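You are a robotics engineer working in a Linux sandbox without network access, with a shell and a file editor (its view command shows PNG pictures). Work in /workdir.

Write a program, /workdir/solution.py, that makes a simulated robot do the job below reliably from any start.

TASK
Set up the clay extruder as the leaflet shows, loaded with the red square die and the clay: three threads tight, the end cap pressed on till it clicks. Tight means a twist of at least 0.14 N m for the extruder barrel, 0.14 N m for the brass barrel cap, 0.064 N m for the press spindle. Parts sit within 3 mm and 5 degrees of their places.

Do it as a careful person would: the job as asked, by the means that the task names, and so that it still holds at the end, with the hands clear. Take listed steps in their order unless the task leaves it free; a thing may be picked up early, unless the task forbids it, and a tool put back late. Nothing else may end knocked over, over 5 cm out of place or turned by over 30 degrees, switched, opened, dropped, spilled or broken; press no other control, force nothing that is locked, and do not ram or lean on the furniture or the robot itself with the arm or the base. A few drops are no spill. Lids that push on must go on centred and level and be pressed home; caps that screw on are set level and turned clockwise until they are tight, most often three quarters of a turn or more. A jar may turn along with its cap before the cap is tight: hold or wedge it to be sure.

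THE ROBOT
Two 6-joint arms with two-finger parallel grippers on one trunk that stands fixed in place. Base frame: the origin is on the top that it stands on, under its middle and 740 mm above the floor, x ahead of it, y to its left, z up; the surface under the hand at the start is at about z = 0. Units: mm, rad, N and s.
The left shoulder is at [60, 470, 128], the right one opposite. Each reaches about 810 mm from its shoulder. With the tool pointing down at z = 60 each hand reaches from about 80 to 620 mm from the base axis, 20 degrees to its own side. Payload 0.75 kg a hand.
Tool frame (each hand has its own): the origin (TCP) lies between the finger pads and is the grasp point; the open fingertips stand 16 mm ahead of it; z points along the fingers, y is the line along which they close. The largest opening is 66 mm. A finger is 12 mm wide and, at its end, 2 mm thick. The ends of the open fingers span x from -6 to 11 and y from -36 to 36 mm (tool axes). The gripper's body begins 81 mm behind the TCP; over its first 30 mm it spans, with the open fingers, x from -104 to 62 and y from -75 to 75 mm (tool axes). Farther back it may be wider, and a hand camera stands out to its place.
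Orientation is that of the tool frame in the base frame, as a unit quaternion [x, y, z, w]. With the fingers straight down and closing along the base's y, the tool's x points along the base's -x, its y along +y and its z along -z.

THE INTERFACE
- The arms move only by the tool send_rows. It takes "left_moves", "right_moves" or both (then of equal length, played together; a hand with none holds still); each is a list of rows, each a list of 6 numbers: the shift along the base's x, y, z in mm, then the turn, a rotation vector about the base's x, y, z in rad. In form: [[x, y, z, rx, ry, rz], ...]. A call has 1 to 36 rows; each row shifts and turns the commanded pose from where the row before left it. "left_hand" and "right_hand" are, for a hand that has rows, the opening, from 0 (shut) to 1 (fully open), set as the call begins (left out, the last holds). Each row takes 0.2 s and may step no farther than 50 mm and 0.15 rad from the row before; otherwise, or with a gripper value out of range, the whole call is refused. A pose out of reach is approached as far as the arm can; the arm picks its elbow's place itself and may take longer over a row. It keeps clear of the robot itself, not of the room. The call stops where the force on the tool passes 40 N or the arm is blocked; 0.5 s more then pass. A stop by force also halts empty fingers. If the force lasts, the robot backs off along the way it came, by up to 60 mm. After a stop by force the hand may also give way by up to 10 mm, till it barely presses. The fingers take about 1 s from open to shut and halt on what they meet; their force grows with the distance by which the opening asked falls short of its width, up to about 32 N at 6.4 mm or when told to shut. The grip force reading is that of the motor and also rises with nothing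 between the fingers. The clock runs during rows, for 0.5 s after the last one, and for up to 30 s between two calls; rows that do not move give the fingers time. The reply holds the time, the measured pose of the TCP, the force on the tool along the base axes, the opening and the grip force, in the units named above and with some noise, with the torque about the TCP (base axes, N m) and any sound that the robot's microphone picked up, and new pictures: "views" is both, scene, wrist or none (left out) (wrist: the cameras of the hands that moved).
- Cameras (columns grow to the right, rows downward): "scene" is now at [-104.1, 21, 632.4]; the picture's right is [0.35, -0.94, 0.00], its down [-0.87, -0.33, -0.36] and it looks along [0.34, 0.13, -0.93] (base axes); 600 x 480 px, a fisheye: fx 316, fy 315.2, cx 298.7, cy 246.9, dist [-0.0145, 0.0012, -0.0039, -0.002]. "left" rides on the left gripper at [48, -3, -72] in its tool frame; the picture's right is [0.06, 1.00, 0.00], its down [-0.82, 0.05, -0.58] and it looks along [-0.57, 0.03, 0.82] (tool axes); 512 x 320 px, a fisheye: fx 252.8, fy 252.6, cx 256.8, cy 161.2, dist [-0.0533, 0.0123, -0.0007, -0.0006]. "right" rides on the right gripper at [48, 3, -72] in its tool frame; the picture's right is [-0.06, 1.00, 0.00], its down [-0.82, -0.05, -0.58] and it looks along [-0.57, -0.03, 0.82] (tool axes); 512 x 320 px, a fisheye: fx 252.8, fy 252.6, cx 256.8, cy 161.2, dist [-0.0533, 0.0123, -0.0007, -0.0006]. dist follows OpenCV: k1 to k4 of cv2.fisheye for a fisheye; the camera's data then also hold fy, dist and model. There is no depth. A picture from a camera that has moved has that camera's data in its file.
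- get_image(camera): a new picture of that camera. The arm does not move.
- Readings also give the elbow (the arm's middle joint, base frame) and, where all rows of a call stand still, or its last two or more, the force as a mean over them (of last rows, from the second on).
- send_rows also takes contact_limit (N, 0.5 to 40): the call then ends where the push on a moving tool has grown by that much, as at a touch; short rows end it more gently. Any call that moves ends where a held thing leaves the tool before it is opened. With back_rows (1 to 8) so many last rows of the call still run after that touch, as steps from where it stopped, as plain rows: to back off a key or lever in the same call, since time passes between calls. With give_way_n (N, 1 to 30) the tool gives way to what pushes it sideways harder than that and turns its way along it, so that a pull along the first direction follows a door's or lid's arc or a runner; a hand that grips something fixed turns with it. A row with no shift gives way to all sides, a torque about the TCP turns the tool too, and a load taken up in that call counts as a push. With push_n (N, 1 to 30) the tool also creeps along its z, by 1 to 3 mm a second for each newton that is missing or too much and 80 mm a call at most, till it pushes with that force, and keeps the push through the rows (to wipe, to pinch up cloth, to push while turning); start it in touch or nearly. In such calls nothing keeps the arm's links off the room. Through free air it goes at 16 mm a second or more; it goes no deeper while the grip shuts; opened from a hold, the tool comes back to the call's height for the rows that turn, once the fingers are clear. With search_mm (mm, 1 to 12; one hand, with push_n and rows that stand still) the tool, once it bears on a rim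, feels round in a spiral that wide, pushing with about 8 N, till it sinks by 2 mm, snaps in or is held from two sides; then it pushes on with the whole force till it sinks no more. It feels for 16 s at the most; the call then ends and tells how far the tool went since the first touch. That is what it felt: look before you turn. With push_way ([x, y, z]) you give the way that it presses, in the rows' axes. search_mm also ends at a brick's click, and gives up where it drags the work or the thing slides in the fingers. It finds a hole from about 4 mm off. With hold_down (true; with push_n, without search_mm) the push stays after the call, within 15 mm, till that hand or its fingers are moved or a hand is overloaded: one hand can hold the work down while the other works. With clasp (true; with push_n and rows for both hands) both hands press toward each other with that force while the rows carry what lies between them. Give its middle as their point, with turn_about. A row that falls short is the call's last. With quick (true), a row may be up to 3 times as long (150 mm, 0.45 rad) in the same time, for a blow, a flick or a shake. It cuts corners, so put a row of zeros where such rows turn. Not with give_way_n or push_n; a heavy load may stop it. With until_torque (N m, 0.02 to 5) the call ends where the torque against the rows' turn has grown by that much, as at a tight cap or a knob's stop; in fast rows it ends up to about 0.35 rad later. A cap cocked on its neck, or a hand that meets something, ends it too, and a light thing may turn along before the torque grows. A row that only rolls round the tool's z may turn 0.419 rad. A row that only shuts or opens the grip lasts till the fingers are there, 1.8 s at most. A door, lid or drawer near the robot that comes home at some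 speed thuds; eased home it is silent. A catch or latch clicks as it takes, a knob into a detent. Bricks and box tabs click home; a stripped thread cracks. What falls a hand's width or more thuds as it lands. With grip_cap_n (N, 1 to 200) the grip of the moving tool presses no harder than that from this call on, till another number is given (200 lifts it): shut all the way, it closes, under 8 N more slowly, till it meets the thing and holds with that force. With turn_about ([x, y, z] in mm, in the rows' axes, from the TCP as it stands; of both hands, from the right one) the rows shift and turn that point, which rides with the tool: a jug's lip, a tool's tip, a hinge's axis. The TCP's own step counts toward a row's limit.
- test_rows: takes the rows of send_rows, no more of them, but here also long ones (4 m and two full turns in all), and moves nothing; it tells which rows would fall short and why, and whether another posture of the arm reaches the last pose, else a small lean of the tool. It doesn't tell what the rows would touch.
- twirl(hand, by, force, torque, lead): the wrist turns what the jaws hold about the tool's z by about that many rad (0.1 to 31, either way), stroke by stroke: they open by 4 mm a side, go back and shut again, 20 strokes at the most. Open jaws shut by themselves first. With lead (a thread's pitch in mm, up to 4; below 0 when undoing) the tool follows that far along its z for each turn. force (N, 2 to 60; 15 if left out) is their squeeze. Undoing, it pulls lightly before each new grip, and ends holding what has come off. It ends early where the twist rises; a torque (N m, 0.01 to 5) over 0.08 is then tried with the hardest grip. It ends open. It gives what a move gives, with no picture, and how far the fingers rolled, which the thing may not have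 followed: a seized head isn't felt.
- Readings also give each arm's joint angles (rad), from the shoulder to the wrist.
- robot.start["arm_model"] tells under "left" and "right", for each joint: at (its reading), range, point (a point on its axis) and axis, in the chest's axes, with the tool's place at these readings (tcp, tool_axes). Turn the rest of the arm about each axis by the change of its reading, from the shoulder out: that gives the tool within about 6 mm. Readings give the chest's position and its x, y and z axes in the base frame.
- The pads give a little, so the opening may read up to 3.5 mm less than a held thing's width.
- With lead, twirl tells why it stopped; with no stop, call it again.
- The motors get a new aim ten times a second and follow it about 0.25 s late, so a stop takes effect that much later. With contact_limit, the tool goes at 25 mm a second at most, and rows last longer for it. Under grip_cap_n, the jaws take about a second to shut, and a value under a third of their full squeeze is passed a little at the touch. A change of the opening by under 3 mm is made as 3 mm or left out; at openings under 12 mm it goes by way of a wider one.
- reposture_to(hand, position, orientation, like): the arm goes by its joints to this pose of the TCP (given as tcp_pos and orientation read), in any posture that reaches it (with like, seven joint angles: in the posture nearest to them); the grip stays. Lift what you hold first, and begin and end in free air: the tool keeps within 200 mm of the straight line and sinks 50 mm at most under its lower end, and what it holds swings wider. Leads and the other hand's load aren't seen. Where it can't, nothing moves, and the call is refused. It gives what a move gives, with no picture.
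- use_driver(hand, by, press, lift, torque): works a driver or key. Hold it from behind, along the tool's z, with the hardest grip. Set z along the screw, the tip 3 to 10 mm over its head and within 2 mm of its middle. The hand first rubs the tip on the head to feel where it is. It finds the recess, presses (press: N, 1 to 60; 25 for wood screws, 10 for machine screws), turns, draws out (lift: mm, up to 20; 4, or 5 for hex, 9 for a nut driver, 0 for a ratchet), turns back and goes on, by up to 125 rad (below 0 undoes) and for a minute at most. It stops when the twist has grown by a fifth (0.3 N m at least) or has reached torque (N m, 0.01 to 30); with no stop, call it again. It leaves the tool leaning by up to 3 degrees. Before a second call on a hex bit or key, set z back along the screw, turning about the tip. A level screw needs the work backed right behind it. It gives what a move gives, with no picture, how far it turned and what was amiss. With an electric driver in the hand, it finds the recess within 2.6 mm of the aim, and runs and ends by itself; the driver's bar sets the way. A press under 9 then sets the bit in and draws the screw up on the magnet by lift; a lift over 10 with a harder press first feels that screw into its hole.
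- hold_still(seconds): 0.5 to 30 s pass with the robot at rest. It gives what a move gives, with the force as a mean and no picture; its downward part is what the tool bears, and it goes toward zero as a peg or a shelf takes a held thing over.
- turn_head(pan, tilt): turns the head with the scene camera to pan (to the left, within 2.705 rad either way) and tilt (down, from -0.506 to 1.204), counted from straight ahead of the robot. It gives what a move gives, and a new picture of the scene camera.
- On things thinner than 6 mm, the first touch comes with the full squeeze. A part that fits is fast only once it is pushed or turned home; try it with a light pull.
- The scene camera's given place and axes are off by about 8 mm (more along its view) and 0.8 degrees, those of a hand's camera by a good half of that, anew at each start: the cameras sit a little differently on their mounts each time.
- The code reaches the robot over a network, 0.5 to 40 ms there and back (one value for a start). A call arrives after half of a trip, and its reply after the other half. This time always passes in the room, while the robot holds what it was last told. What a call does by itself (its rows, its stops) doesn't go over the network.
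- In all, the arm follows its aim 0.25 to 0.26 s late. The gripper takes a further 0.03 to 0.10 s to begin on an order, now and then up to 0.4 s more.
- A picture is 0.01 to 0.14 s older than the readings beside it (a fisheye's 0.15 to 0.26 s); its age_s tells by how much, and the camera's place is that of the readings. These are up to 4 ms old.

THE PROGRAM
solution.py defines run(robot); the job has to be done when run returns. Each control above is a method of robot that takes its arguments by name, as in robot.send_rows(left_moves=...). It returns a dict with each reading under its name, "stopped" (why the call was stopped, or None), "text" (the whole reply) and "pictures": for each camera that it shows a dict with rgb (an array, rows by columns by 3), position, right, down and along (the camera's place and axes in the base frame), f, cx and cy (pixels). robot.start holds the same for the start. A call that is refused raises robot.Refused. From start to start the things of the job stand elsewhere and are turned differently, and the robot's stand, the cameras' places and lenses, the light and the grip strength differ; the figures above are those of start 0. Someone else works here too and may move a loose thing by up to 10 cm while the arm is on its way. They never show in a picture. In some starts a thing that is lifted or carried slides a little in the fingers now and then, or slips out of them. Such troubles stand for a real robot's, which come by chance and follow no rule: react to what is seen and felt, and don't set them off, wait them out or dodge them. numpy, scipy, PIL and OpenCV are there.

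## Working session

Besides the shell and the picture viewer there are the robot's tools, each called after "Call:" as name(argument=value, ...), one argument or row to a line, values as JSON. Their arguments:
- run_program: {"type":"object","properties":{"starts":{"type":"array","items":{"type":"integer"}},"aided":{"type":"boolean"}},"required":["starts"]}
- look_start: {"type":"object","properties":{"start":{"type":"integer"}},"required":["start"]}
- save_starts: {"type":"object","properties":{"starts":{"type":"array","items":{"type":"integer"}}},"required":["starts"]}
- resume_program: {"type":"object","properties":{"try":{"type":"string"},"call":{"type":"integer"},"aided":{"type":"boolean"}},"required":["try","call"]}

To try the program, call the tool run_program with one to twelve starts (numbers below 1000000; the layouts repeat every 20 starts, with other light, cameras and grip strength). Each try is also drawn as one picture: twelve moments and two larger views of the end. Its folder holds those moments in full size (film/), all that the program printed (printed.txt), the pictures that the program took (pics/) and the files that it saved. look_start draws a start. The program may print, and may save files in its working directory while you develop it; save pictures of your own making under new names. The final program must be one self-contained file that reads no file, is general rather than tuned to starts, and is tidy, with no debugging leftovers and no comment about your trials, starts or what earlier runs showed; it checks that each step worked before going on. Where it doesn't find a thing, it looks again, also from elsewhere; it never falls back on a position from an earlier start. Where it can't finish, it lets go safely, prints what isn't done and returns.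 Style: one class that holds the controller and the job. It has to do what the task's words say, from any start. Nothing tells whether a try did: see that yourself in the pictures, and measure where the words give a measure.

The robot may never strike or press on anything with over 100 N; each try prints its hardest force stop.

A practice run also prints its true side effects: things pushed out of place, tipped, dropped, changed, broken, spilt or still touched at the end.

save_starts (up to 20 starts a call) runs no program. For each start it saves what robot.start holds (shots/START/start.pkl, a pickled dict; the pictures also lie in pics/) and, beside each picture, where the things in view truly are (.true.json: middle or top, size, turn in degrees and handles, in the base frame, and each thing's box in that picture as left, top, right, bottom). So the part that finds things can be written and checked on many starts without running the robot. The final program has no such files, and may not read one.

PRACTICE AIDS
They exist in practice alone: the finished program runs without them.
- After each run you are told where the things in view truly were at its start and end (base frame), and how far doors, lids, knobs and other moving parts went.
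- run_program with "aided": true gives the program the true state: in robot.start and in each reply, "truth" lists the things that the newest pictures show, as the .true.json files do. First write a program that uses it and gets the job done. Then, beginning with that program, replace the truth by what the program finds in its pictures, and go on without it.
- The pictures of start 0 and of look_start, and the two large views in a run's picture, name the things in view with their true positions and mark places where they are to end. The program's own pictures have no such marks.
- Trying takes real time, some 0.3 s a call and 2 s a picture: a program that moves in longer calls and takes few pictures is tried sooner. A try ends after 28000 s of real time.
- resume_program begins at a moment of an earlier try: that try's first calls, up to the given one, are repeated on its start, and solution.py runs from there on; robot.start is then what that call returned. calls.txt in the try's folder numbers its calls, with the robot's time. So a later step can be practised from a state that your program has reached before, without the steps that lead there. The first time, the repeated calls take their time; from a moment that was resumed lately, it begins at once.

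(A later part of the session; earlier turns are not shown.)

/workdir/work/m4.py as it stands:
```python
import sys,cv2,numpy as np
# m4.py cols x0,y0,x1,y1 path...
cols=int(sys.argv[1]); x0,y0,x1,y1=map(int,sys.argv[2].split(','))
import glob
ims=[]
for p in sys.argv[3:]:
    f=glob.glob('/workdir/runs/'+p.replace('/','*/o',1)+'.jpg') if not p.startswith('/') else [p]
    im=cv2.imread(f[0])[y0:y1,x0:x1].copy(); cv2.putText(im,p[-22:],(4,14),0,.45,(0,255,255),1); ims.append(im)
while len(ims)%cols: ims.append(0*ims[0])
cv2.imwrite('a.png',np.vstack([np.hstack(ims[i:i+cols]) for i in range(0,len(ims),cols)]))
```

Call:
run_program(
  starts=[1,5,13,16],
  aided=true,
)

```text
start 1: the program ran to its end; ended at 874 s after 475 calls; force stops 0; side effects: none; picture: runs/034_start1/film.png
truly, at the start (base frame, mm): catch tray middle [144.0, 117.0, 9.0], turned 73.0 degrees; square die middle [208.0, -134.0, 9.0], turned -69.0 degrees; terracotta clay roll middle [415.0, 202.0, 25.0], turned -61.0 degrees; piston middle [442.0, 137.0, 16.0], turned 45.0 degrees; hand wheel middle [484.0, -289.0, 7.0], turned 161.0 degrees; extruder barrel middle [341.0, 272.0, 44.0], turned 76.0 degrees; brass barrel cap middle [147.0, -333.0, 18.0], turned 125.0 degrees; press spindle middle [445.0, -102.0, 51.0], turned -84.0 degrees; end cap middle [126.0, -131.0, 8.0], turned -121.0 degrees; round die middle [250.0, 180.0, 9.0], turned -90.0 degrees; spindle block middle [445.0, -102.0, 16.0], turned -84.0 degrees; leaflet middle [626.0, 91.0, 133.0], turned -91.0 degrees; triangle die middle [250.0, 320.0, 9.0], turned -90.0 degrees
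truly, at the end (base frame, mm): catch tray middle [155.0, 51.0, 9.0], turned 72.0 degrees; square die middle [208.0, -134.0, 9.0], turned -69.0 degrees; terracotta clay roll middle [409.0, 124.0, 25.0], turned -70.0 degrees; piston middle [475.0, 29.0, 16.0], turned 41.0 degrees; hand wheel middle [494.0, -223.0, 7.0], turned 167.0 degrees; extruder barrel middle [129.0, 238.0, 44.0], turned 75.0 degrees; brass barrel cap middle [147.0, -333.0, 18.0], turned 125.0 degrees; press spindle middle [281.0, -411.0, 10.0], turned 112.0 degrees; end cap middle [199.0, -57.0, 8.0], turned -126.0 degrees; triangle die middle [250.0, 320.0, 9.0], turned -90.0 degrees; round die middle [250.0, 180.0, 9.0], turned -90.0 degrees; spindle block middle [444.0, -102.0, 16.0], turned -83.0 degrees

start 5: the program ran to its end; ended at 1127 s after 516 calls; force stops 0; side effects: none; picture: runs/034_start5/film.png
truly, at the start (base frame, mm): catch tray middle [397.0, 241.0, 9.0], turned -27.0 degrees; square die middle [171.0, -46.0, 9.0], turned 99.0 degrees; terracotta clay roll middle [341.0, 54.0, 25.0], turned 77.0 degrees; piston middle [233.0, -316.0, 16.0], turned 40.0 degrees; hand wheel middle [274.0, -409.0, 7.0], turned -162.0 degrees; extruder barrel middle [442.0, -84.0, 44.0], turned 119.0 degrees; brass barrel cap middle [156.0, -170.0, 18.0], turned -123.0 degrees; press spindle middle [337.0, -193.0, 51.0], turned -64.0 degrees; end cap middle [456.0, 47.0, 8.0], turned -168.0 degrees; round die middle [250.0, 130.0, 9.0], turned -90.0 degrees; triangle die middle [250.0, 270.0, 9.0], turned -90.0 degrees; spindle block middle [337.0, -193.0, 16.0], turned -64.0 degrees; leaflet middle [626.0, 39.0, 133.0], turned -99.0 degrees
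truly, at the end (base frame, mm): catch tray middle [397.0, 241.0, 9.0], turned -27.0 degrees; square die middle [121.0, 55.0, 9.0], turned 90.0 degrees; terracotta clay roll middle [208.0, 53.0, 25.0], turned 150.0 degrees; piston middle [159.0, -341.0, 16.0], turned -11.0 degrees; hand wheel middle [390.0, -255.0, 7.0], turned -149.0 degrees; extruder barrel middle [718.0, -462.0, 26.0], turned 159.0 degrees; brass barrel cap middle [156.0, -170.0, 18.0], turned -123.0 degrees; press spindle middle [337.0, -194.0, 51.0], turned -141.0 degrees; end cap middle [422.0, 6.0, 8.0], turned -155.0 degrees; triangle die middle [250.0, 270.0, 9.0], turned -90.0 degrees; spindle block middle [336.0, -195.0, 16.0], turned -64.0 degrees; round die middle [250.0, 130.0, 9.0], turned -90.0 degrees

start 13: the program ran to its end; ended at 1652 s after 705 calls; force stops 0; side effects: none; picture: runs/034_start13/film.png
truly, at the start (base frame, mm): catch tray middle [201.0, 178.0, 9.0], turned -71.0 degrees; square die middle [338.0, 277.0, 9.0], turned -174.0 degrees; terracotta clay roll middle [403.0, 461.0, 25.0], turned -6.0 degrees; piston middle [110.0, 263.0, 16.0], turned -22.0 degrees; hand wheel middle [239.0, -273.0, 7.0], turned 18.0 degrees; extruder barrel middle [301.0, 371.0, 44.0], turned 155.0 degrees; brass barrel cap middle [107.0, -174.0, 18.0], turned 24.0 degrees; press spindle middle [345.0, -29.0, 51.0], turned -114.0 degrees; end cap middle [285.0, -104.0, 8.0], turned -154.0 degrees; spindle block middle [345.0, -29.0, 16.0], turned -114.0 degrees; round die middle [200.0, 280.0, 9.0], turned -90.0 degrees; leaflet middle [566.0, 76.0, 133.0], turned -87.0 degrees; triangle die middle [200.0, 420.0, 9.0], turned -90.0 degrees
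truly, at the end (base frame, mm): catch tray middle [166.0, 133.0, 14.0], turned 13.0 degrees; square die middle [339.0, 269.0, 9.0], turned -171.0 degrees; terracotta clay roll middle [436.0, 385.0, 25.0], turned -35.0 degrees; piston middle [158.0, 353.0, 18.0], turned 97.0 degrees; hand wheel middle [162.0, -328.0, 7.0], turned 21.0 degrees; extruder barrel middle [207.0, -65.0, 44.0], turned -122.0 degrees; brass barrel cap middle [107.0, -174.0, 18.0], turned 25.0 degrees; press spindle middle [343.0, 9.0, 12.0], turned 74.0 degrees; end cap middle [118.0, -131.0, 8.0], turned 21.0 degrees; triangle die middle [200.0, 420.0, 9.0], turned -90.0 degrees; round die middle [202.0, 282.0, 9.0], turned -93.0 degrees; spindle block middle [341.0, -36.0, 16.0], turned -112.0 degrees; leaflet middle [566.0, 76.0, 133.0], turned -87.0 degrees

start 16: the program ran to its end; ended at 1306 s after 562 calls; force stops 0; side effects: none; picture: runs/034_start16/film.png
truly, at the start (base frame, mm): catch tray middle [132.0, -1.0, 9.0], turned -6.0 degrees; square die middle [498.0, 105.0, 9.0], turned -171.0 degrees; terracotta clay roll middle [320.0, 211.0, 25.0], turned -53.0 degrees; piston middle [339.0, -371.0, 16.0], turned -75.0 degrees; hand wheel middle [258.0, -234.0, 7.0], turned 161.0 degrees; extruder barrel middle [443.0, 241.0, 44.0], turned 93.0 degrees; brass barrel cap middle [158.0, -266.0, 18.0], turned -102.0 degrees; press spindle middle [263.0, -125.0, 51.0], turned -99.0 degrees; end cap middle [206.0, 47.0, 8.0], turned 148.0 degrees; round die middle [250.0, 180.0, 9.0], turned -90.0 degrees; spindle block middle [263.0, -125.0, 16.0], turned -99.0 degrees; triangle die middle [250.0, 320.0, 9.0], turned -90.0 degrees; leaflet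 middle [644.0, -73.0, 133.0], turned -88.0 degrees
truly, at the end (base frame, mm): catch tray middle [133.0, -3.0, 9.0], turned -6.0 degrees; square die middle [498.0, 105.0, 9.0], turned -171.0 degrees; terracotta clay roll middle [350.0, 169.0, 25.0], turned -59.0 degrees; piston middle [389.0, -277.0, 16.0], turned -64.0 degrees; hand wheel middle [280.0, -206.0, 7.0], turned 161.0 degrees; extruder barrel middle [124.0, 202.0, 44.0], turned 16.0 degrees; brass barrel cap middle [158.0, -266.0, 18.0], turned -102.0 degrees; press spindle middle [440.0, -105.0, 10.0], turned 95.0 degrees; end cap middle [452.0, -202.0, 10.0], turned -134.0 degrees; triangle die middle [250.0, 320.0, 9.0], turned -90.0 degrees; round die middle [250.0, 180.0, 9.0], turned -90.0 degrees; spindle block middle [261.0, -126.0, 16.0], turned -102.0 degrees
```

```bash
cd /workdir/work; ./sd 034 1 5 13 16 | sed 's/ truth / T /; s/the //g' | cut -c1-80
```

```text
== 1
 58 DROP piston at 424 83 73 
 68 UPSET piston 420 79 16 0 0 T 421 67 16 40 0 
 70 EXAM piston 410 72 13 120 130 T 421 67 16 40 0 
 72 EXAM piston 414 70 13 120 29 T 421 67 16 40 0 
 76 piston is not where it was
 83 UPSET piston 473 42 16 0 0 T 475 29 16 41 0 
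 85 EXAM piston 473 42 16 0 0 T 475 29 16 41 0 
 85 RESULT piston 475 29 16 41 0 
 104 DROP tray at 154 64 49 
 114 UPSET tray 156 64 9 0 -18 T 155 51 9 72 0 
 118 RESULT tray 155 51 9 72 0 
 135 DROP wheel at 493 -211 65 
 145 UPSET wheel 491 -210 7 0 -1 T 494 -223 7 167 0 
 149 RESULT wheel 494 -223 7 167 0 
 166 DROP end cap at 195 -42 95 
 176 UPSET end cap 198 -45 7 0 0 T 199 -57 8 -126 0 
 178 EXAM end cap 197 -45 7 0 0 T 199 -57 8 -126 0 
 178 RESULT end cap 199 -57 8 -126 0 
 196 DROP barrel at 379 137 97 
 206 UPSET barrel 339 205 25 93 -57 T 339 192 26 29 93 
 208 EXAM barrel 337 204 25 94 122 T 339 192 26 29 93 
 237 EXAM barrel 126 250 44 0 0 T 129 238 44 75 0 
 237 RESULT barrel 129 238 44 75 0 
 252 DROP clay at 418 146 59 
 262 UPSET clay 407 136 25 0 0 T 409 124 25 -70 0 
 264 EXAM clay 407 137 25 0 0 T 409 124 25 -70 0 
 264 RESULT clay 409 124 25 -70 0 
 283 DROP spindle at 407 -36 126 
 293 UPSET spindle 444 -89 50 0 6 T 477 -47 10 -86 83 
 297 spindle is not in its block
 306 UPSET spindle 468 -37 9 84 3 T 477 -47 10 -86 83 
 308 EXAM spindle 475 -34 10 84 0 T 477 -47 10 -86 83 
 334 EXAM spindle 301 -337 10 84 -149 T 300 -350 10 127 83 
 359 EXAM spindle 362 -299 10 84 -150 T 361 -311 10 126 83 
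 386 EXAM spindle 362 -298 10 84 -150 T 361 -310 10 127 83 
 412 EXAM spindle 420 -380 10 84 -166 T 419 -391 10 111 83 
 441 EXAM spindle 362 -298 10 84 -150 T 361 -310 10 126 83 
 464 RESULT spindle 281 -411 10 112 83 
 471 UPSET spindle 278 -398 10 84 -162 T 281 -411 10 112 83 
== 5
 54 DROP wheel at 386 -248 162 
 64 UPSET wheel 389 -243 7 0 -1 T 390 -250 7 -144 0 
 68 RESULT wheel 390 -250 7 -144 0 
 99 RESULT tray 397 241 9 -27 0 
 116 DROP barrel at 407 -77 96 
 130 UPSET barrel None T 718 -462 26 159 93 
 140 EXAM barrel 5 17 25 93 27 T 718 -462 26 159 93 
 140 barrel cannot be gripped where it stands
 147 UPSET barrel 147 522 44 0 0 T 718 -462 26 159 93 
 153 barrel is not where it seemed to be
 180 EXAM barrel 570 222 26 92 -96 T 718 -462 26 159 93 
 187 UPSET barrel 570 222 26 92 -96 T 718 -462 26 159 93 
 246 barrel is not seen on extruder
 289 EXAM barrel 6 8 25 93 178 T 718 -462 26 159 93 
 296 UPSET barrel 6 8 25 93 178 T 718 -462 26 159 93 
 298 EXAM barrel -7 23 25 93 -6 T 718 -462 26 159 93 
 298 RESULT barrel 718 -462 26 159 93 
 305 UPSET barrel -7 23 25 93 -6 T 718 -462 26 159 93 
 323 DROP end cap at 420 19 143 
 333 UPSET end cap 420 12 7 0 0 T 422 6 8 -155 0 
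 335 EXAM end cap 421 11 7 0 0 T 422 6 8 -155 0 
 335 RESULT end cap 422 6 8 -155 0 
 353 DROP piston at 324 -200 130 
 363 UPSET piston 159 -337 16 0 0 T 159 -341 16 -11 0 
 365 EXAM piston 158 -337 16 0 0 T 159 -341 16 -11 0 
 365 RESULT piston 159 -341 16 -11 0 
 382 DROP clay at 353 -1 103 
 392 UPSET clay 350 38 17 90 -90 T 351 34 18 0 90 
 394 EXAM clay 350 38 17 90 90 T 351 34 18 0 90 
 419 EXAM clay 206 57 25 0 0 T 208 53 25 150 0 
 419 RESULT clay 208 53 25 150 0 
 437 DROP spindle at 347 -168 68 
 447 UPSET spindle 336 -190 50 0 27 T 443 -214 11 97 90 
 451 spindle is not in its block
 458 UPSET spindle 559 224 10 84 -99 T 443 -214 11 97 90 
 463 spindle is not where it seemed to be
 471 UPSET spindle 445 -210 10 84 10 T 443 -214 11 97 90 
 473 EXAM spindle 442 -208 10 84 5 T 443 -214 11 97 90 
 505 RESULT spindle 337 -194 51 -141 0 
 512 UPSET spindle 336 -188 50 0 -53 T 337 -194 51 -141 0 
== 13
 58 DROP end cap at 312 -17 163 
 68 UPSET end cap 120 -118 7 180 0 T 118 -131 8 21 180 
 70 EXAM end cap 121 -120 7 180 0 T 118 -131 8 21 180 
 70 end cap cannot be gripped where it stands
 77 UPSET end cap 120 -119 7 180 0 T 118 -131 8 21 180 
 95 UPSET end cap 119 -119 7 180 0 T 118 -131 8 21 180 
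 124 RESULT end cap 118 -131 8 21 180 
 135 wheel is not where it was
 146 RESULT wheel 162 -328 7 21 0 
 162 DROP piston at 156 207 69 
 176 UPSET piston None T 158 353 18 97 90 
 204 piston is not where it seemed to be
 275 UPSET piston 177 375 16 0 0 T 158 353 18 97 90 
 334 piston is not seen on extruder
 444 RESULT piston 158 353 18 97 90 
 501 DROP clay at 437 382 57 
 516 UPSET clay 444 395 25 0 0 T 436 385 25 -35 0 
 548 EXAM clay 442 394 25 0 0 T 436 385 25 -35 0 
 548 RESULT clay 436 385 25 -35 0 
 565 DROP tray at 193 143 74 
 579 UPSET tray 169 144 9 0 -78 T 166 133 14 13 7 
 593 RESULT tray 166 133 14 13 7 
 611 DROP spindle at 322 36 130 
 621 UPSET spindle 344 -26 50 0 -22 T 343 9 12 74 92 
 625 spindle is not in its block
 634 UPSET spindle -35 41 44 0 0 T 343 9 12 74 92 
 638 EXAM spindle -63 23 10 84 -80 T 343 9 12 74 92 
 638 RESULT spindle 343 9 12 74 92 
 654 DROP barrel at 330 315 79 
 664 UPSET barrel 281 377 25 93 -58 T 273 362 26 -139 93 
 666 EXAM barrel 279 372 25 93 126 T 273 362 26 -139 93 
 694 EXAM barrel 209 -55 44 0 0 T 207 -65 44 -122 0 
 694 RESULT barrel 207 -65 44 -122 0 
 701 UPSET barrel 210 -54 44 0 0 T 207 -65 44 -122 0 
== 16
 55 DROP spindle at 281 -83 92 
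 65 UPSET spindle 252 -124 50 0 -12 T 440 -105 10 95 83 
 69 spindle is not in its block
 76 UPSET spindle -38 37 44 0 0 T 440 -105 10 95 83 
 80 EXAM spindle -44 30 10 84 144 T 440 -105 10 95 83 
 80 RESULT spindle 440 -105 10 95 83 
 101 DROP piston at 380 -280 72 
 111 UPSET piston 376 -275 16 0 0 T 389 -277 16 -64 0 
 113 EXAM piston 378 -275 16 0 0 T 389 -277 16 -64 0 
 113 RESULT piston 389 -277 16 -64 0 
 130 DROP tray at 125 1 54 
 140 UPSET tray 123 -0 9 0 79 T 133 -3 9 -6 0 
 144 RESULT tray 133 -3 9 -6 0 
 160 DROP clay at 336 166 51 
 170 UPSET clay 341 172 25 0 0 T 350 169 25 -59 0 
 172 EXAM clay 343 171 25 0 0 T 350 169 25 -59 0 
 172 RESULT clay 350 169 25 -59 0 
 192 DROP wheel at 267 -203 62 
 202 UPSET wheel 268 -204 7 0 -3 T 280 -206 7 161 0 
 206 RESULT wheel 280 -206 7 161 0 
 222 DROP barrel at 435 193 62 
 232 UPSET barrel 34 573 44 0 0 T 368 228 26 61 93 
 237 EXAM barrel 39 582 25 93 139 T 368 228 26 61 93 
 240 EXAM barrel 40 580 26 93 95 T 368 228 26 61 93 
 260 barrel cannot be gripped where it stands
 272 EXAM barrel 27 584 26 93 143 T 368 228 26 61 93 
 280 barrel is not where it seemed to be
 291 EXAM barrel 29 586 26 93 142 T 368 228 26 61 93 
 318 UPSET barrel 34 572 44 0 0 T 368 228 26 61 93 
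 331 UPSET barrel 375 228 25 93 160 T 368 228 26 61 93 
 333 EXAM barrel 362 229 26 93 153 T 368 228 26 61 93 
 359 EXAM barrel 117 208 44 0 0 T 124 202 44 16 0 
 359 RESULT barrel 124 202 44 16 0 
 376 DROP end cap at 229 56 62 
 386 UPSET end cap 237 55 10 90 40 T 247 53 8 156 0 
 388 EXAM end cap 237 56 7 180 0 T 247 53 8 156 0 
 388 end cap cannot be gripped where it stands
 406 EXAM end cap 237 58 10 90 111 T 247 53 8 156 0 
 434 EXAM end cap 181 114 10 90 -72 T 189 110 10 -164 90 
 436 EXAM end cap 180 115 10 90 -72 T 189 110 10 -164 90 
 465 EXAM end cap 117 -137 9 90 -106 T 128 -140 8 151 0 
 467 EXAM end cap 117 -138 10 90 -96 T 128 -140 8 151 0 
 495 EXAM end cap 121 -135 10 90 -129 T 132 -139 10 150 90 
 523 EXAM end cap 122 -132 7 180 0 T 133 -138 8 168 180 
 525 EXAM end cap 122 -133 7 180 0 T 133 -138 8 168 180 
 541 right arm cannot reach along its way
 541 RESULT end cap 189 116 50 -133 115 
 558 UPSET end cap 442 -202 10 90 130 T 452 -202 10 -134 90 
```

```bash
cd /workdir/work; cat > bestfit.py <<'E'
import sys,re,glob
# bestfit.py folder call : the label of the best fit of that call
L=[l for l in open(f'/workdir/runs/{sys.argv[1]}/log.txt') if l.startswith(f'[{sys.argv[2]}]') and ' fit ' in l and 'sight' not in l]
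b=max(L,key=lambda l:float(l.split()[5])+float(l.split()[7])).split(); n,k=b[2].split('_'); print(f'{sys.argv[1]}/{int(n):04d}_{k}')
E
python m4.py 4 352,200,672,480 $(for a in "1 70" "1 72" "16 388" "16 406" "16 465" "16 467" "13 70" "1 178"; do set -- $a; python bestfit.py 034_start$1 $2; done); for n in 70 72; do grep "^\[$n\].* fit" ../runs/034_start1/log.txt | awk '{printf "%s:%s/%s ", $3,$6,$8}'; echo; done;  for n in 388 406; do grep "^\[$n\].* fit" ../runs/034_start16/log.txt | awk '{printf "%s:%s/%s ", $3,$6,$8}'; echo; done
```

```text
70_1:0.89/0.68 70_2:0.61/0.46 70_3:0.64/0.46 70_5:0.74/0.63 70_7:0.65/0.49 70_8:0.80/0.60 70_9:0.56/0.43 70_11:0.56/0.37 70_13:0.58/0.40 70_19:0.51/0.38 70_22:0.64/0.46 
72_1:0.73/0.58 72_2:0.71/0.51 72_3:0.55/0.35 72_5:0.54/0.35 72_15:0.77/0.49 72_17:0.69/0.45 72_19:0.58/0.39 72_20:0.52/0.32 72_22:0.55/0.35 
388_1:0.81/0.58 388_2:0.75/0.52 388_3:0.54/0.37 388_4:0.63/0.39 388_5:0.57/0.48 388_6:0.70/0.54 388_7:0.57/0.46 388_8:0.69/0.50 388_11:0.53/0.37 388_12:0.51/0.32 388_13:0.52/0.35 388_15:0.52/0.40 388_16:0.54/0.39 388_18:0.56/0.40 388_19:0.58/0.36 388_20:0.58/0.38 388_21:0.63/0.39 388_22:0.54/0.37 388_23:0.71/0.56 
406_1:0.81/0.59 406_2:0.73/0.55 406_4:0.67/0.39 406_5:0.64/0.52 406_6:0.78/0.59 406_7:0.69/0.47 406_8:0.78/0.52 406_9:0.62/0.35 406_10:0.57/0.36 406_11:0.59/0.36 406_15:0.51/0.36 406_16:0.60/0.35 406_18:0.51/0.40 406_19:0.56/0.38 406_20:0.52/0.35 406_21:0.67/0.39 406_23:0.68/0.53 
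```

View /workdir/work/a.png

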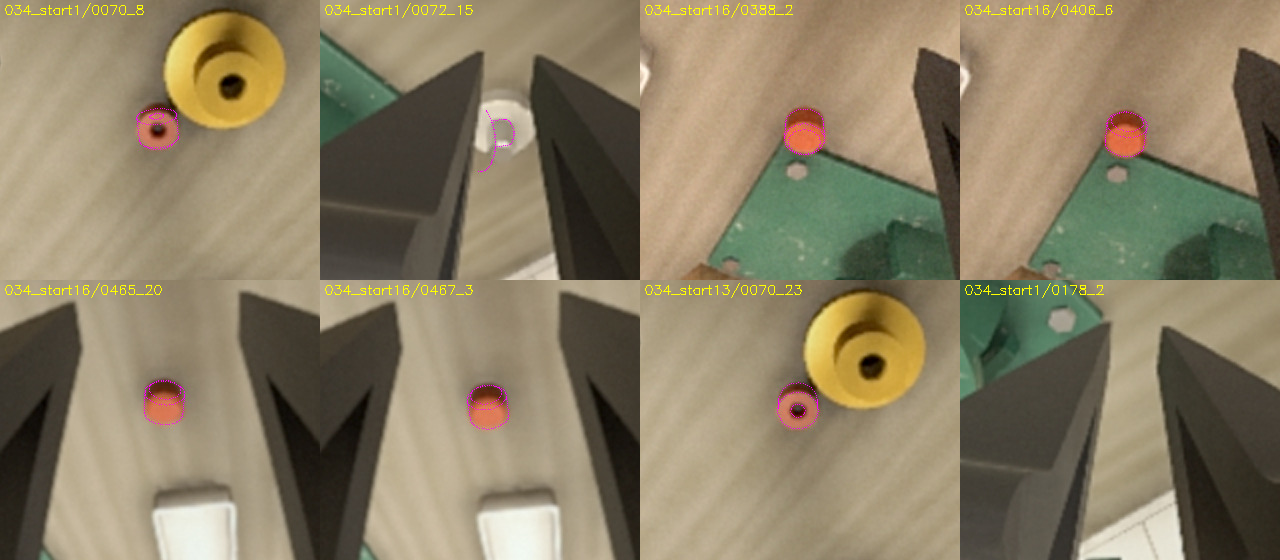

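```bash
cd /workdir/work; wc -l src/*.py; cat src/00_geometry.py src/20_things.py
```

```text
  102 src/00_geometry.py
  132 src/10_shapes.py
  172 src/20_things.py
  222 src/30_vision.py
  116 src/40_arm.py
  276 src/50_motion.py
  251 src/60_seeing.py
  266 src/70_handling.py
  178 src/80_fitting.py
  130 src/90_job.py
 1845 total
"""Sets up the clay extruder as its leaflet shows.

The head camera finds the stand and the parts. Each hand then calibrates itself on the stand, picks a
part under its own camera, measures how the part lies in the fingers and fits it with a gentle push.
Units are mm, rad, N and s; a pose is a 4 x 4 matrix.
"""
from itertools import chain
from types import SimpleNamespace as Record

import cv2
import numpy as np
from numpy.linalg import norm
from scipy.spatial.transform import Rotation

TURN = 2 * np.pi
UP = np.array([0.0, 0.0, 1.0])


# ---------------------------------------------------------------- poses

def pose(place=(0, 0, 0), turn=np.eye(3)):
    place, turn = np.asarray(place, float), np.asarray(turn, float)
    result = np.zeros(np.broadcast_shapes(place.shape[:-1], turn.shape[:-2]) + (4, 4))
    result[..., :3, :3], result[..., :3, 3], result[..., 3, 3] = turn, place, 1
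    return result


def about(axis, angle):
    """The rotation (or many of them) about axis 0, 1 or 2."""
    angle = np.asarray(angle, float)
    i, j = (axis + 1) % 3, (axis + 2) % 3
    result = np.zeros(angle.shape + (3, 3))
    result[..., axis, axis] = 1
    result[..., i, i] = result[..., j, j] = np.cos(angle)
    result[..., j, i], result[..., i, j] = np.sin(angle), -np.sin(angle)
    return result


def standing(x=0.0, y=0.0, z=0.0, yaw=0.0):
    return pose((x, y, z), about(2, yaw))


def yaw_of(frame):
    return np.arctan2(-frame[0, 1], frame[1, 1])


def tip_of(frame):
    return np.arccos(np.clip(frame[2, 2], -1, 1))


def upright(frame):
    return tip_of(frame) < 1


def grounded(frame):
    return standing(*frame[:2, 3], 0, yaw_of(frame))


def raised(frames, height):
    return pose(height * UP) @ frames


def inv(frame):
    return np.linalg.inv(frame)


def apply(frame, points):
    return np.asarray(points, float) @ frame[:3, :3].T + frame[:3, 3]


def twist(step):
    """The pose of a shift and a rotation vector."""
    return pose(step[:3], cv2.Rodrigues(np.array(step[3:6], float))[0])


def untwist(frame):
    return np.r_[frame[:3, 3], Rotation.from_matrix(frame[:3, :3]).as_rotvec()]


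def alike(one, other):
    """Tells whether two poses put a thing's axis in about the same place."""
    return norm((one - other)[:2, 3]) < 10 and one[:3, 2] @ other[:3, 2] > 0.9


def row_between(before, after):
    """The shift and the turn, both along the base's axes, from one pose to another."""
    return untwist(pose(after[:3, 3] - before[:3, 3], after[:3, :3] @ before[:3, :3].T))


def wrap(angle, period=TURN):
    return (angle + period / 2) % period - period / 2


def lattice(*axes):
    return np.stack(np.meshgrid(*axes), -1).reshape(-1, len(axes))


def span(reach, step):
    count = int(reach / step)
    return np.arange(-count, count + 1) * float(step)


# ---------------------------------------------------------------- the things

def kind(solids, patch, colour, spread, folds=0):
    """A thing as it stands on the table.

    patch is the solid that shows its colour: brightness, red and blue as logarithms against the table.
    folds is its rotational symmetry (0: round).
    """
    yaws = [0.0] if patch.kind == 'tube' else span(min(np.pi / folds, TURN / 4), TURN / 36)
    return Record(solids=solids, patch=[patch], colour=colour, spread=spread, folds=folds, rest=pose(),
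                  height=max(solid.high for solid in solids), level=0.3 * patch.low + 0.7 * patch.high,
                  yaws=yaws, flips=[0.0])


STAND = ([box(-110.2, 59.2, -61.6, 61.6, 0, 8), box(-25.4, 23.8, 27.5, 37.7, 8, 50),
          box(-25.4, 23.8, -37.7, -27.5, 8, 50), box(35, 42.6, -25.8, 25.8, 8, 21),
          tube(41, 50, 60, 12.8), tube(22.8, 60, 68, 18.7)]
         + [prism(ngon(6, 6, TURN / 12, middle), 8, 11.8) for middle in lattice((-96.1, 46.2), (-49.2, 49.2))])
TRAY = [prism(rounded(65, 25, 5), 0, 18, sharp=False), mark(rounded(62.5, 22.5, 3), 18)]
DIE = tube(17.75, 0, 18)
WHEEL = [prism(ngon(16, np.tile([25.7, 28.8], 8)), 0, 14, sharp=False), mark(ngon(6, 6.05, TURN / 4), 14)]
SPINDLE = [tube(5, 1.5, 50.1), tube(10.7, 50.1, 65.4), prism(ngon(6, 5.6), 65.4, 79.8), tube(3.4, 79.8, 88.6)]
BLOCK = box(-30, 30, -30, 30, 0, 32)
SPINDLE_IN_BLOCK = 6.0
IN_BLOCK = (0.4, 0.4, 0.2, 0.03, 0.03, 0.1)
LEAFLET_LEAN = np.arctan2(145, 265)
LEAFLET_FACE = pose((-86, 0, 0), about(1, LEAFLET_LEAN - TURN / 4))
LEAFLET_SHEET = box(0, 302, -210, 210, -1, 0)
LEAFLET_GROUND = box(-95, 600, -225, 225, -1, 300)

KINDS = {
    'stand': kind(STAND, STAND[0], (-0.36, -0.44, -0.02), (0.3, 0.16, 0.12), folds=1),
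    'tray': kind(TRAY, TRAY[0], (0.4, -0.05, 0.11), (0.16, 0.07, 0.08), folds=2),
    'block': kind([BLOCK], BLOCK, (0.1, 0.13, -0.19), (0.25, 0.06, 0.08), folds=4),
    'cap': kind([tube(28.8, 1, 14.9), tube(15.85, 14.9, 36, 6.4), mark(ngon(36, 24.3), 1)], tube(28, 0, 15),
                (-0.35, 0.17, -0.62), (0.3, 0.09, 0.17)),
    'wheel': kind(WHEEL, tube(27, 0, 14), (-0.72, -0.05, 0.14), (0.22, 0.07, 0.09), folds=2),
    'barrel': kind([tube(27.7, 1, 11, 23), tube(23.15, 11, 88, 18.2)], tube(17.5, 88, 88),
                   (-0.72, -0.04, 0.11), (0.3, 0.07, 0.09)),
    'clay': kind(bevelled(17.6, 50, 2), tube(17.5, 0, 49), (-0.15, 0.37, -0.09), (0.25, 0.08, 0.07)),
    'die': kind(bevelled(18, 18, 1) + [mark(ngon(4, 9.2), 18)], DIE, (-0.17, 0.65, 0.04), (0.27, 0.16, 0.07), folds=4),
    'round die': kind([DIE], DIE, (-0.15, -0.28, 0.45), (0.27, 0.11, 0.14)),
    'triangle die': kind([DIE], DIE, (0.0, 0.1, -0.58), (0.25, 0.07, 0.16)),
    'piston': kind(bevelled(18.1, 12.2, 1) + bevelled(7, 32.2, 1.5, 10.7), tube(18.1, 0, 12),
                   (0.36, -0.05, 0.11), (0.2, 0.07, 0.08)),
    'end cap': kind([tube(10, 1, 13.5), mark(ngon(20, 8), 15.5), mark(ngon(12, 3.6), 1)], tube(10, 0, 14),
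                    (-0.11, 0.51, -0.17), (0.25, 0.11, 0.07)),
    'spindle': kind(SPINDLE, SPINDLE[1], (-0.2, -0.04, 0.1), (0.35, 0.06, 0.07), folds=6),
}


def fall_of(leans, height, width):
    """How a part may lie once it has fallen, and how it is turned back.

    leans gives for each angle (degrees) by which it may lie tipped the angle at which the hand lets it go again.
    Meanwhile it is gripped at this height of its axis, where it is so wide.
    """
    return Record(leans={np.radians(tip): np.radians(lean) for tip, lean in leans.items()}, height=height, width=width)


FALLS = {
    'die': fall_of({90: 40}, 9, 36),
    'barrel': fall_of({93.3: 17, 180: 105}, 52, 46.3),
    'clay': fall_of({90: 14}, 33, 35),
    'piston': fall_of({120: 46}, 6, 36.2),
    'cap': fall_of({121: 48, 180: 125}, 8, 57.6),
    'spindle': fall_of({84: 0, 0: 0}, 58, 21.4),
    'end cap': fall_of({90: 33, 180: 115}, 7.5, 20),
}
GLEAM, GLEAM_SPREAD = (0.1, -0.08, 0.16), (1.0, 0.07, 0.055)


def tipped(name, tip):
    """A part's pose when it is tipped so far and touches the table, with its middle over the origin."""
    turned = pose(turn=about(1, tip)) @ standing(z=-KINDS[name].height / 2)
    return raised(turned, -apply(turned, outline(KINDS[name].solids, UP, 2)[0])[:, 2].min()) if tip else pose()


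def settled(name, where):
    """The pose into which a part rocks when it is let go on the table at a lean."""
    tips = [tip for tip in FALLS[name].leans if tip < tip_of(where) + 0.1] if name in FALLS else []
    after = standing(yaw=yaw_of(where)) @ tipped(name, max(tips, default=0))
    pivot = min(outline(KINDS[name].solids, UP, 2)[0], key=lambda point: where[2, :3] @ point)
    return pose((apply(where, pivot) - apply(after, pivot)) * (1, 1, 0)) @ after


def variants(name, upset):
    """The kinds of thing that a part may be on the table. Steel that has fallen mirrors the table but for a gleam."""
    if name != 'spindle':
        yield KINDS[name]
    for tip in FALLS[name].leans if upset and name in FALLS else ():
        thing = Record(**{**vars(KINDS[name]), 'patch': KINDS[name].solids, 'rest': tipped(name, tip)})
        thing.level = apply(thing.rest, thing.height / 2 * UP)[2]
        if 0 < tip < 3:
            thing.yaws, thing.flips = span(TURN / 4, TURN / 36), [0.0, np.pi]
        if name in ('barrel', 'spindle'):
            thing.patch, thing.colour, thing.spread = [tube(breadth(name) / 2, 0, thing.height)], GLEAM, GLEAM_SPREAD
        yield thing


def on_table(name, where, doubt):
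    """How doubtful the pose of a thing is that is on the table within about so many mm of a pose."""
    if not upright(where):
        return doubt, doubt, 0.4, 0.002, 0.01, 0.1
    return doubt, doubt, 0.2, 0.002, 0.002, 0.1 if KINDS[name].folds else 1e-4


def on_extruder(name):
    """How doubtful the pose of a part is that has been set on the extruder."""
    if name == 'tray':
        return 4, 2, 0.3, 0.005, 0.005, 0.04
    return 0.5, 0.5, 3 if name == 'die' else 0.7, 0.015, 0.015, 0.1 if KINDS[name].folds else 1e-4


def breadth(name):
    """How far a thing reaches from its axis."""
    return norm(outline(KINDS[name].solids, UP, 16)[0][:, :2], axis=1).max()


def step_of(tips, width, force, rims, rest, seat, ways=0, behind=0.0, pitch=0.0, twist_needed=0.0):
    """How a part is gripped and fitted.

    tips: height of the fingertips above its foot; ways: the number of ways round to grip it (0: any);
    behind: how far behind its middle it is gripped. The heights of its foot on the extruder: rims, where it
    can bear on an edge on its way down; rest, where the hand sets it down; seat, where it ends.
    """
    return Record(tips=tips, width=width, force=force, rims=rims, rest=rest, seat=seat, ways=ways, behind=behind,
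                  pitch=pitch, twist_needed=twist_needed)


STEPS = {
    'tray': step_of(10.5, 50, 28, [8], 8, 8, ways=2, behind=32),
    'die': step_of(9, 36, 32, [68], 61, 60),
    'barrel': step_of(60, 46.3, 32, [68], 66, 60, pitch=2, twist_needed=0.14),
    'clay': step_of(36, 35, 5, [148], 114, 78),
    'piston': step_of(15, 14, 32, [148], 133, 128),
    'cap': step_of(19, 31.7, 32, [148], 145, 139, pitch=2, twist_needed=0.14),
    'spindle': step_of(51, 21.4, 32, [175], 174, 162, pitch=3, twist_needed=0.064),
    'wheel': step_of(3.5, 56, 28, [251, 242], 228, 228, ways=8),
    'end cap': step_of(4.2, 20, 28, [251], 244.5, 242.5),
}
ORDER = tuple(STEPS)
BYSTANDERS = ('round die', 'triangle die')
STEPS.update(dict.fromkeys(BYSTANDERS, STEPS['die']))
TILTS = (0.0, 0.13, 0.26, 0.39, 0.52, -0.26, -0.45)
RIGHTING_TILTS = (-0.55, -0.38, -0.2, 0.0, 0.3, 0.55, 0.75, 0.95)
TRAY_SEAT, TRAY_SLIDE = -30.3, 84.0
TRAY_LANE = [box(-195, -100, -42, 42, 0, 100)]
TABLE = [box(-2000, 2000, -2000, 2000, -100, 0)]
BEYOND_WORK_AREA = [box(-900, 900, -900, -630, 0, 900), box(440, 900, -900, 900, 0, 900),
                    box(320, 440, -900, 900, 0, 120)]
TABLE_POINTS = lattice(np.arange(40, 480, 8), np.arange(-440, 440, 8), [0])
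EXACT = (0.15, 0.15, 0.15, 0.001, 0.001, 0.001)
FASTENED = ('barrel', 'cap', 'spindle', 'end cap')
FREE_TWIST = 0.06
PECKS = np.vstack([np.zeros((2, 3)), np.c_[ngon(5, 1.8)[[0, 2, 4, 1, 3]], np.zeros(5)]])


def resting(name, yaw=0.0):
    """Where the hand sets a part down, in the stand's axes, for one turn or many."""
    return pose((TRAY_SEAT * (name == 'tray'), 0, STEPS[name].rest), about(2, yaw))


def entering(name, yaw=0.0):
    """Where a part's fitting begins."""
    return pose(((TRAY_SEAT - TRAY_SLIDE) * (name == 'tray'), 0, STEPS[name].rims[0] + 6), about(2, yaw))


def headroom(name):
    """How far over its grasp the hand clears a part."""
    return KINDS[name].height - STEPS[name].tips + 10
```

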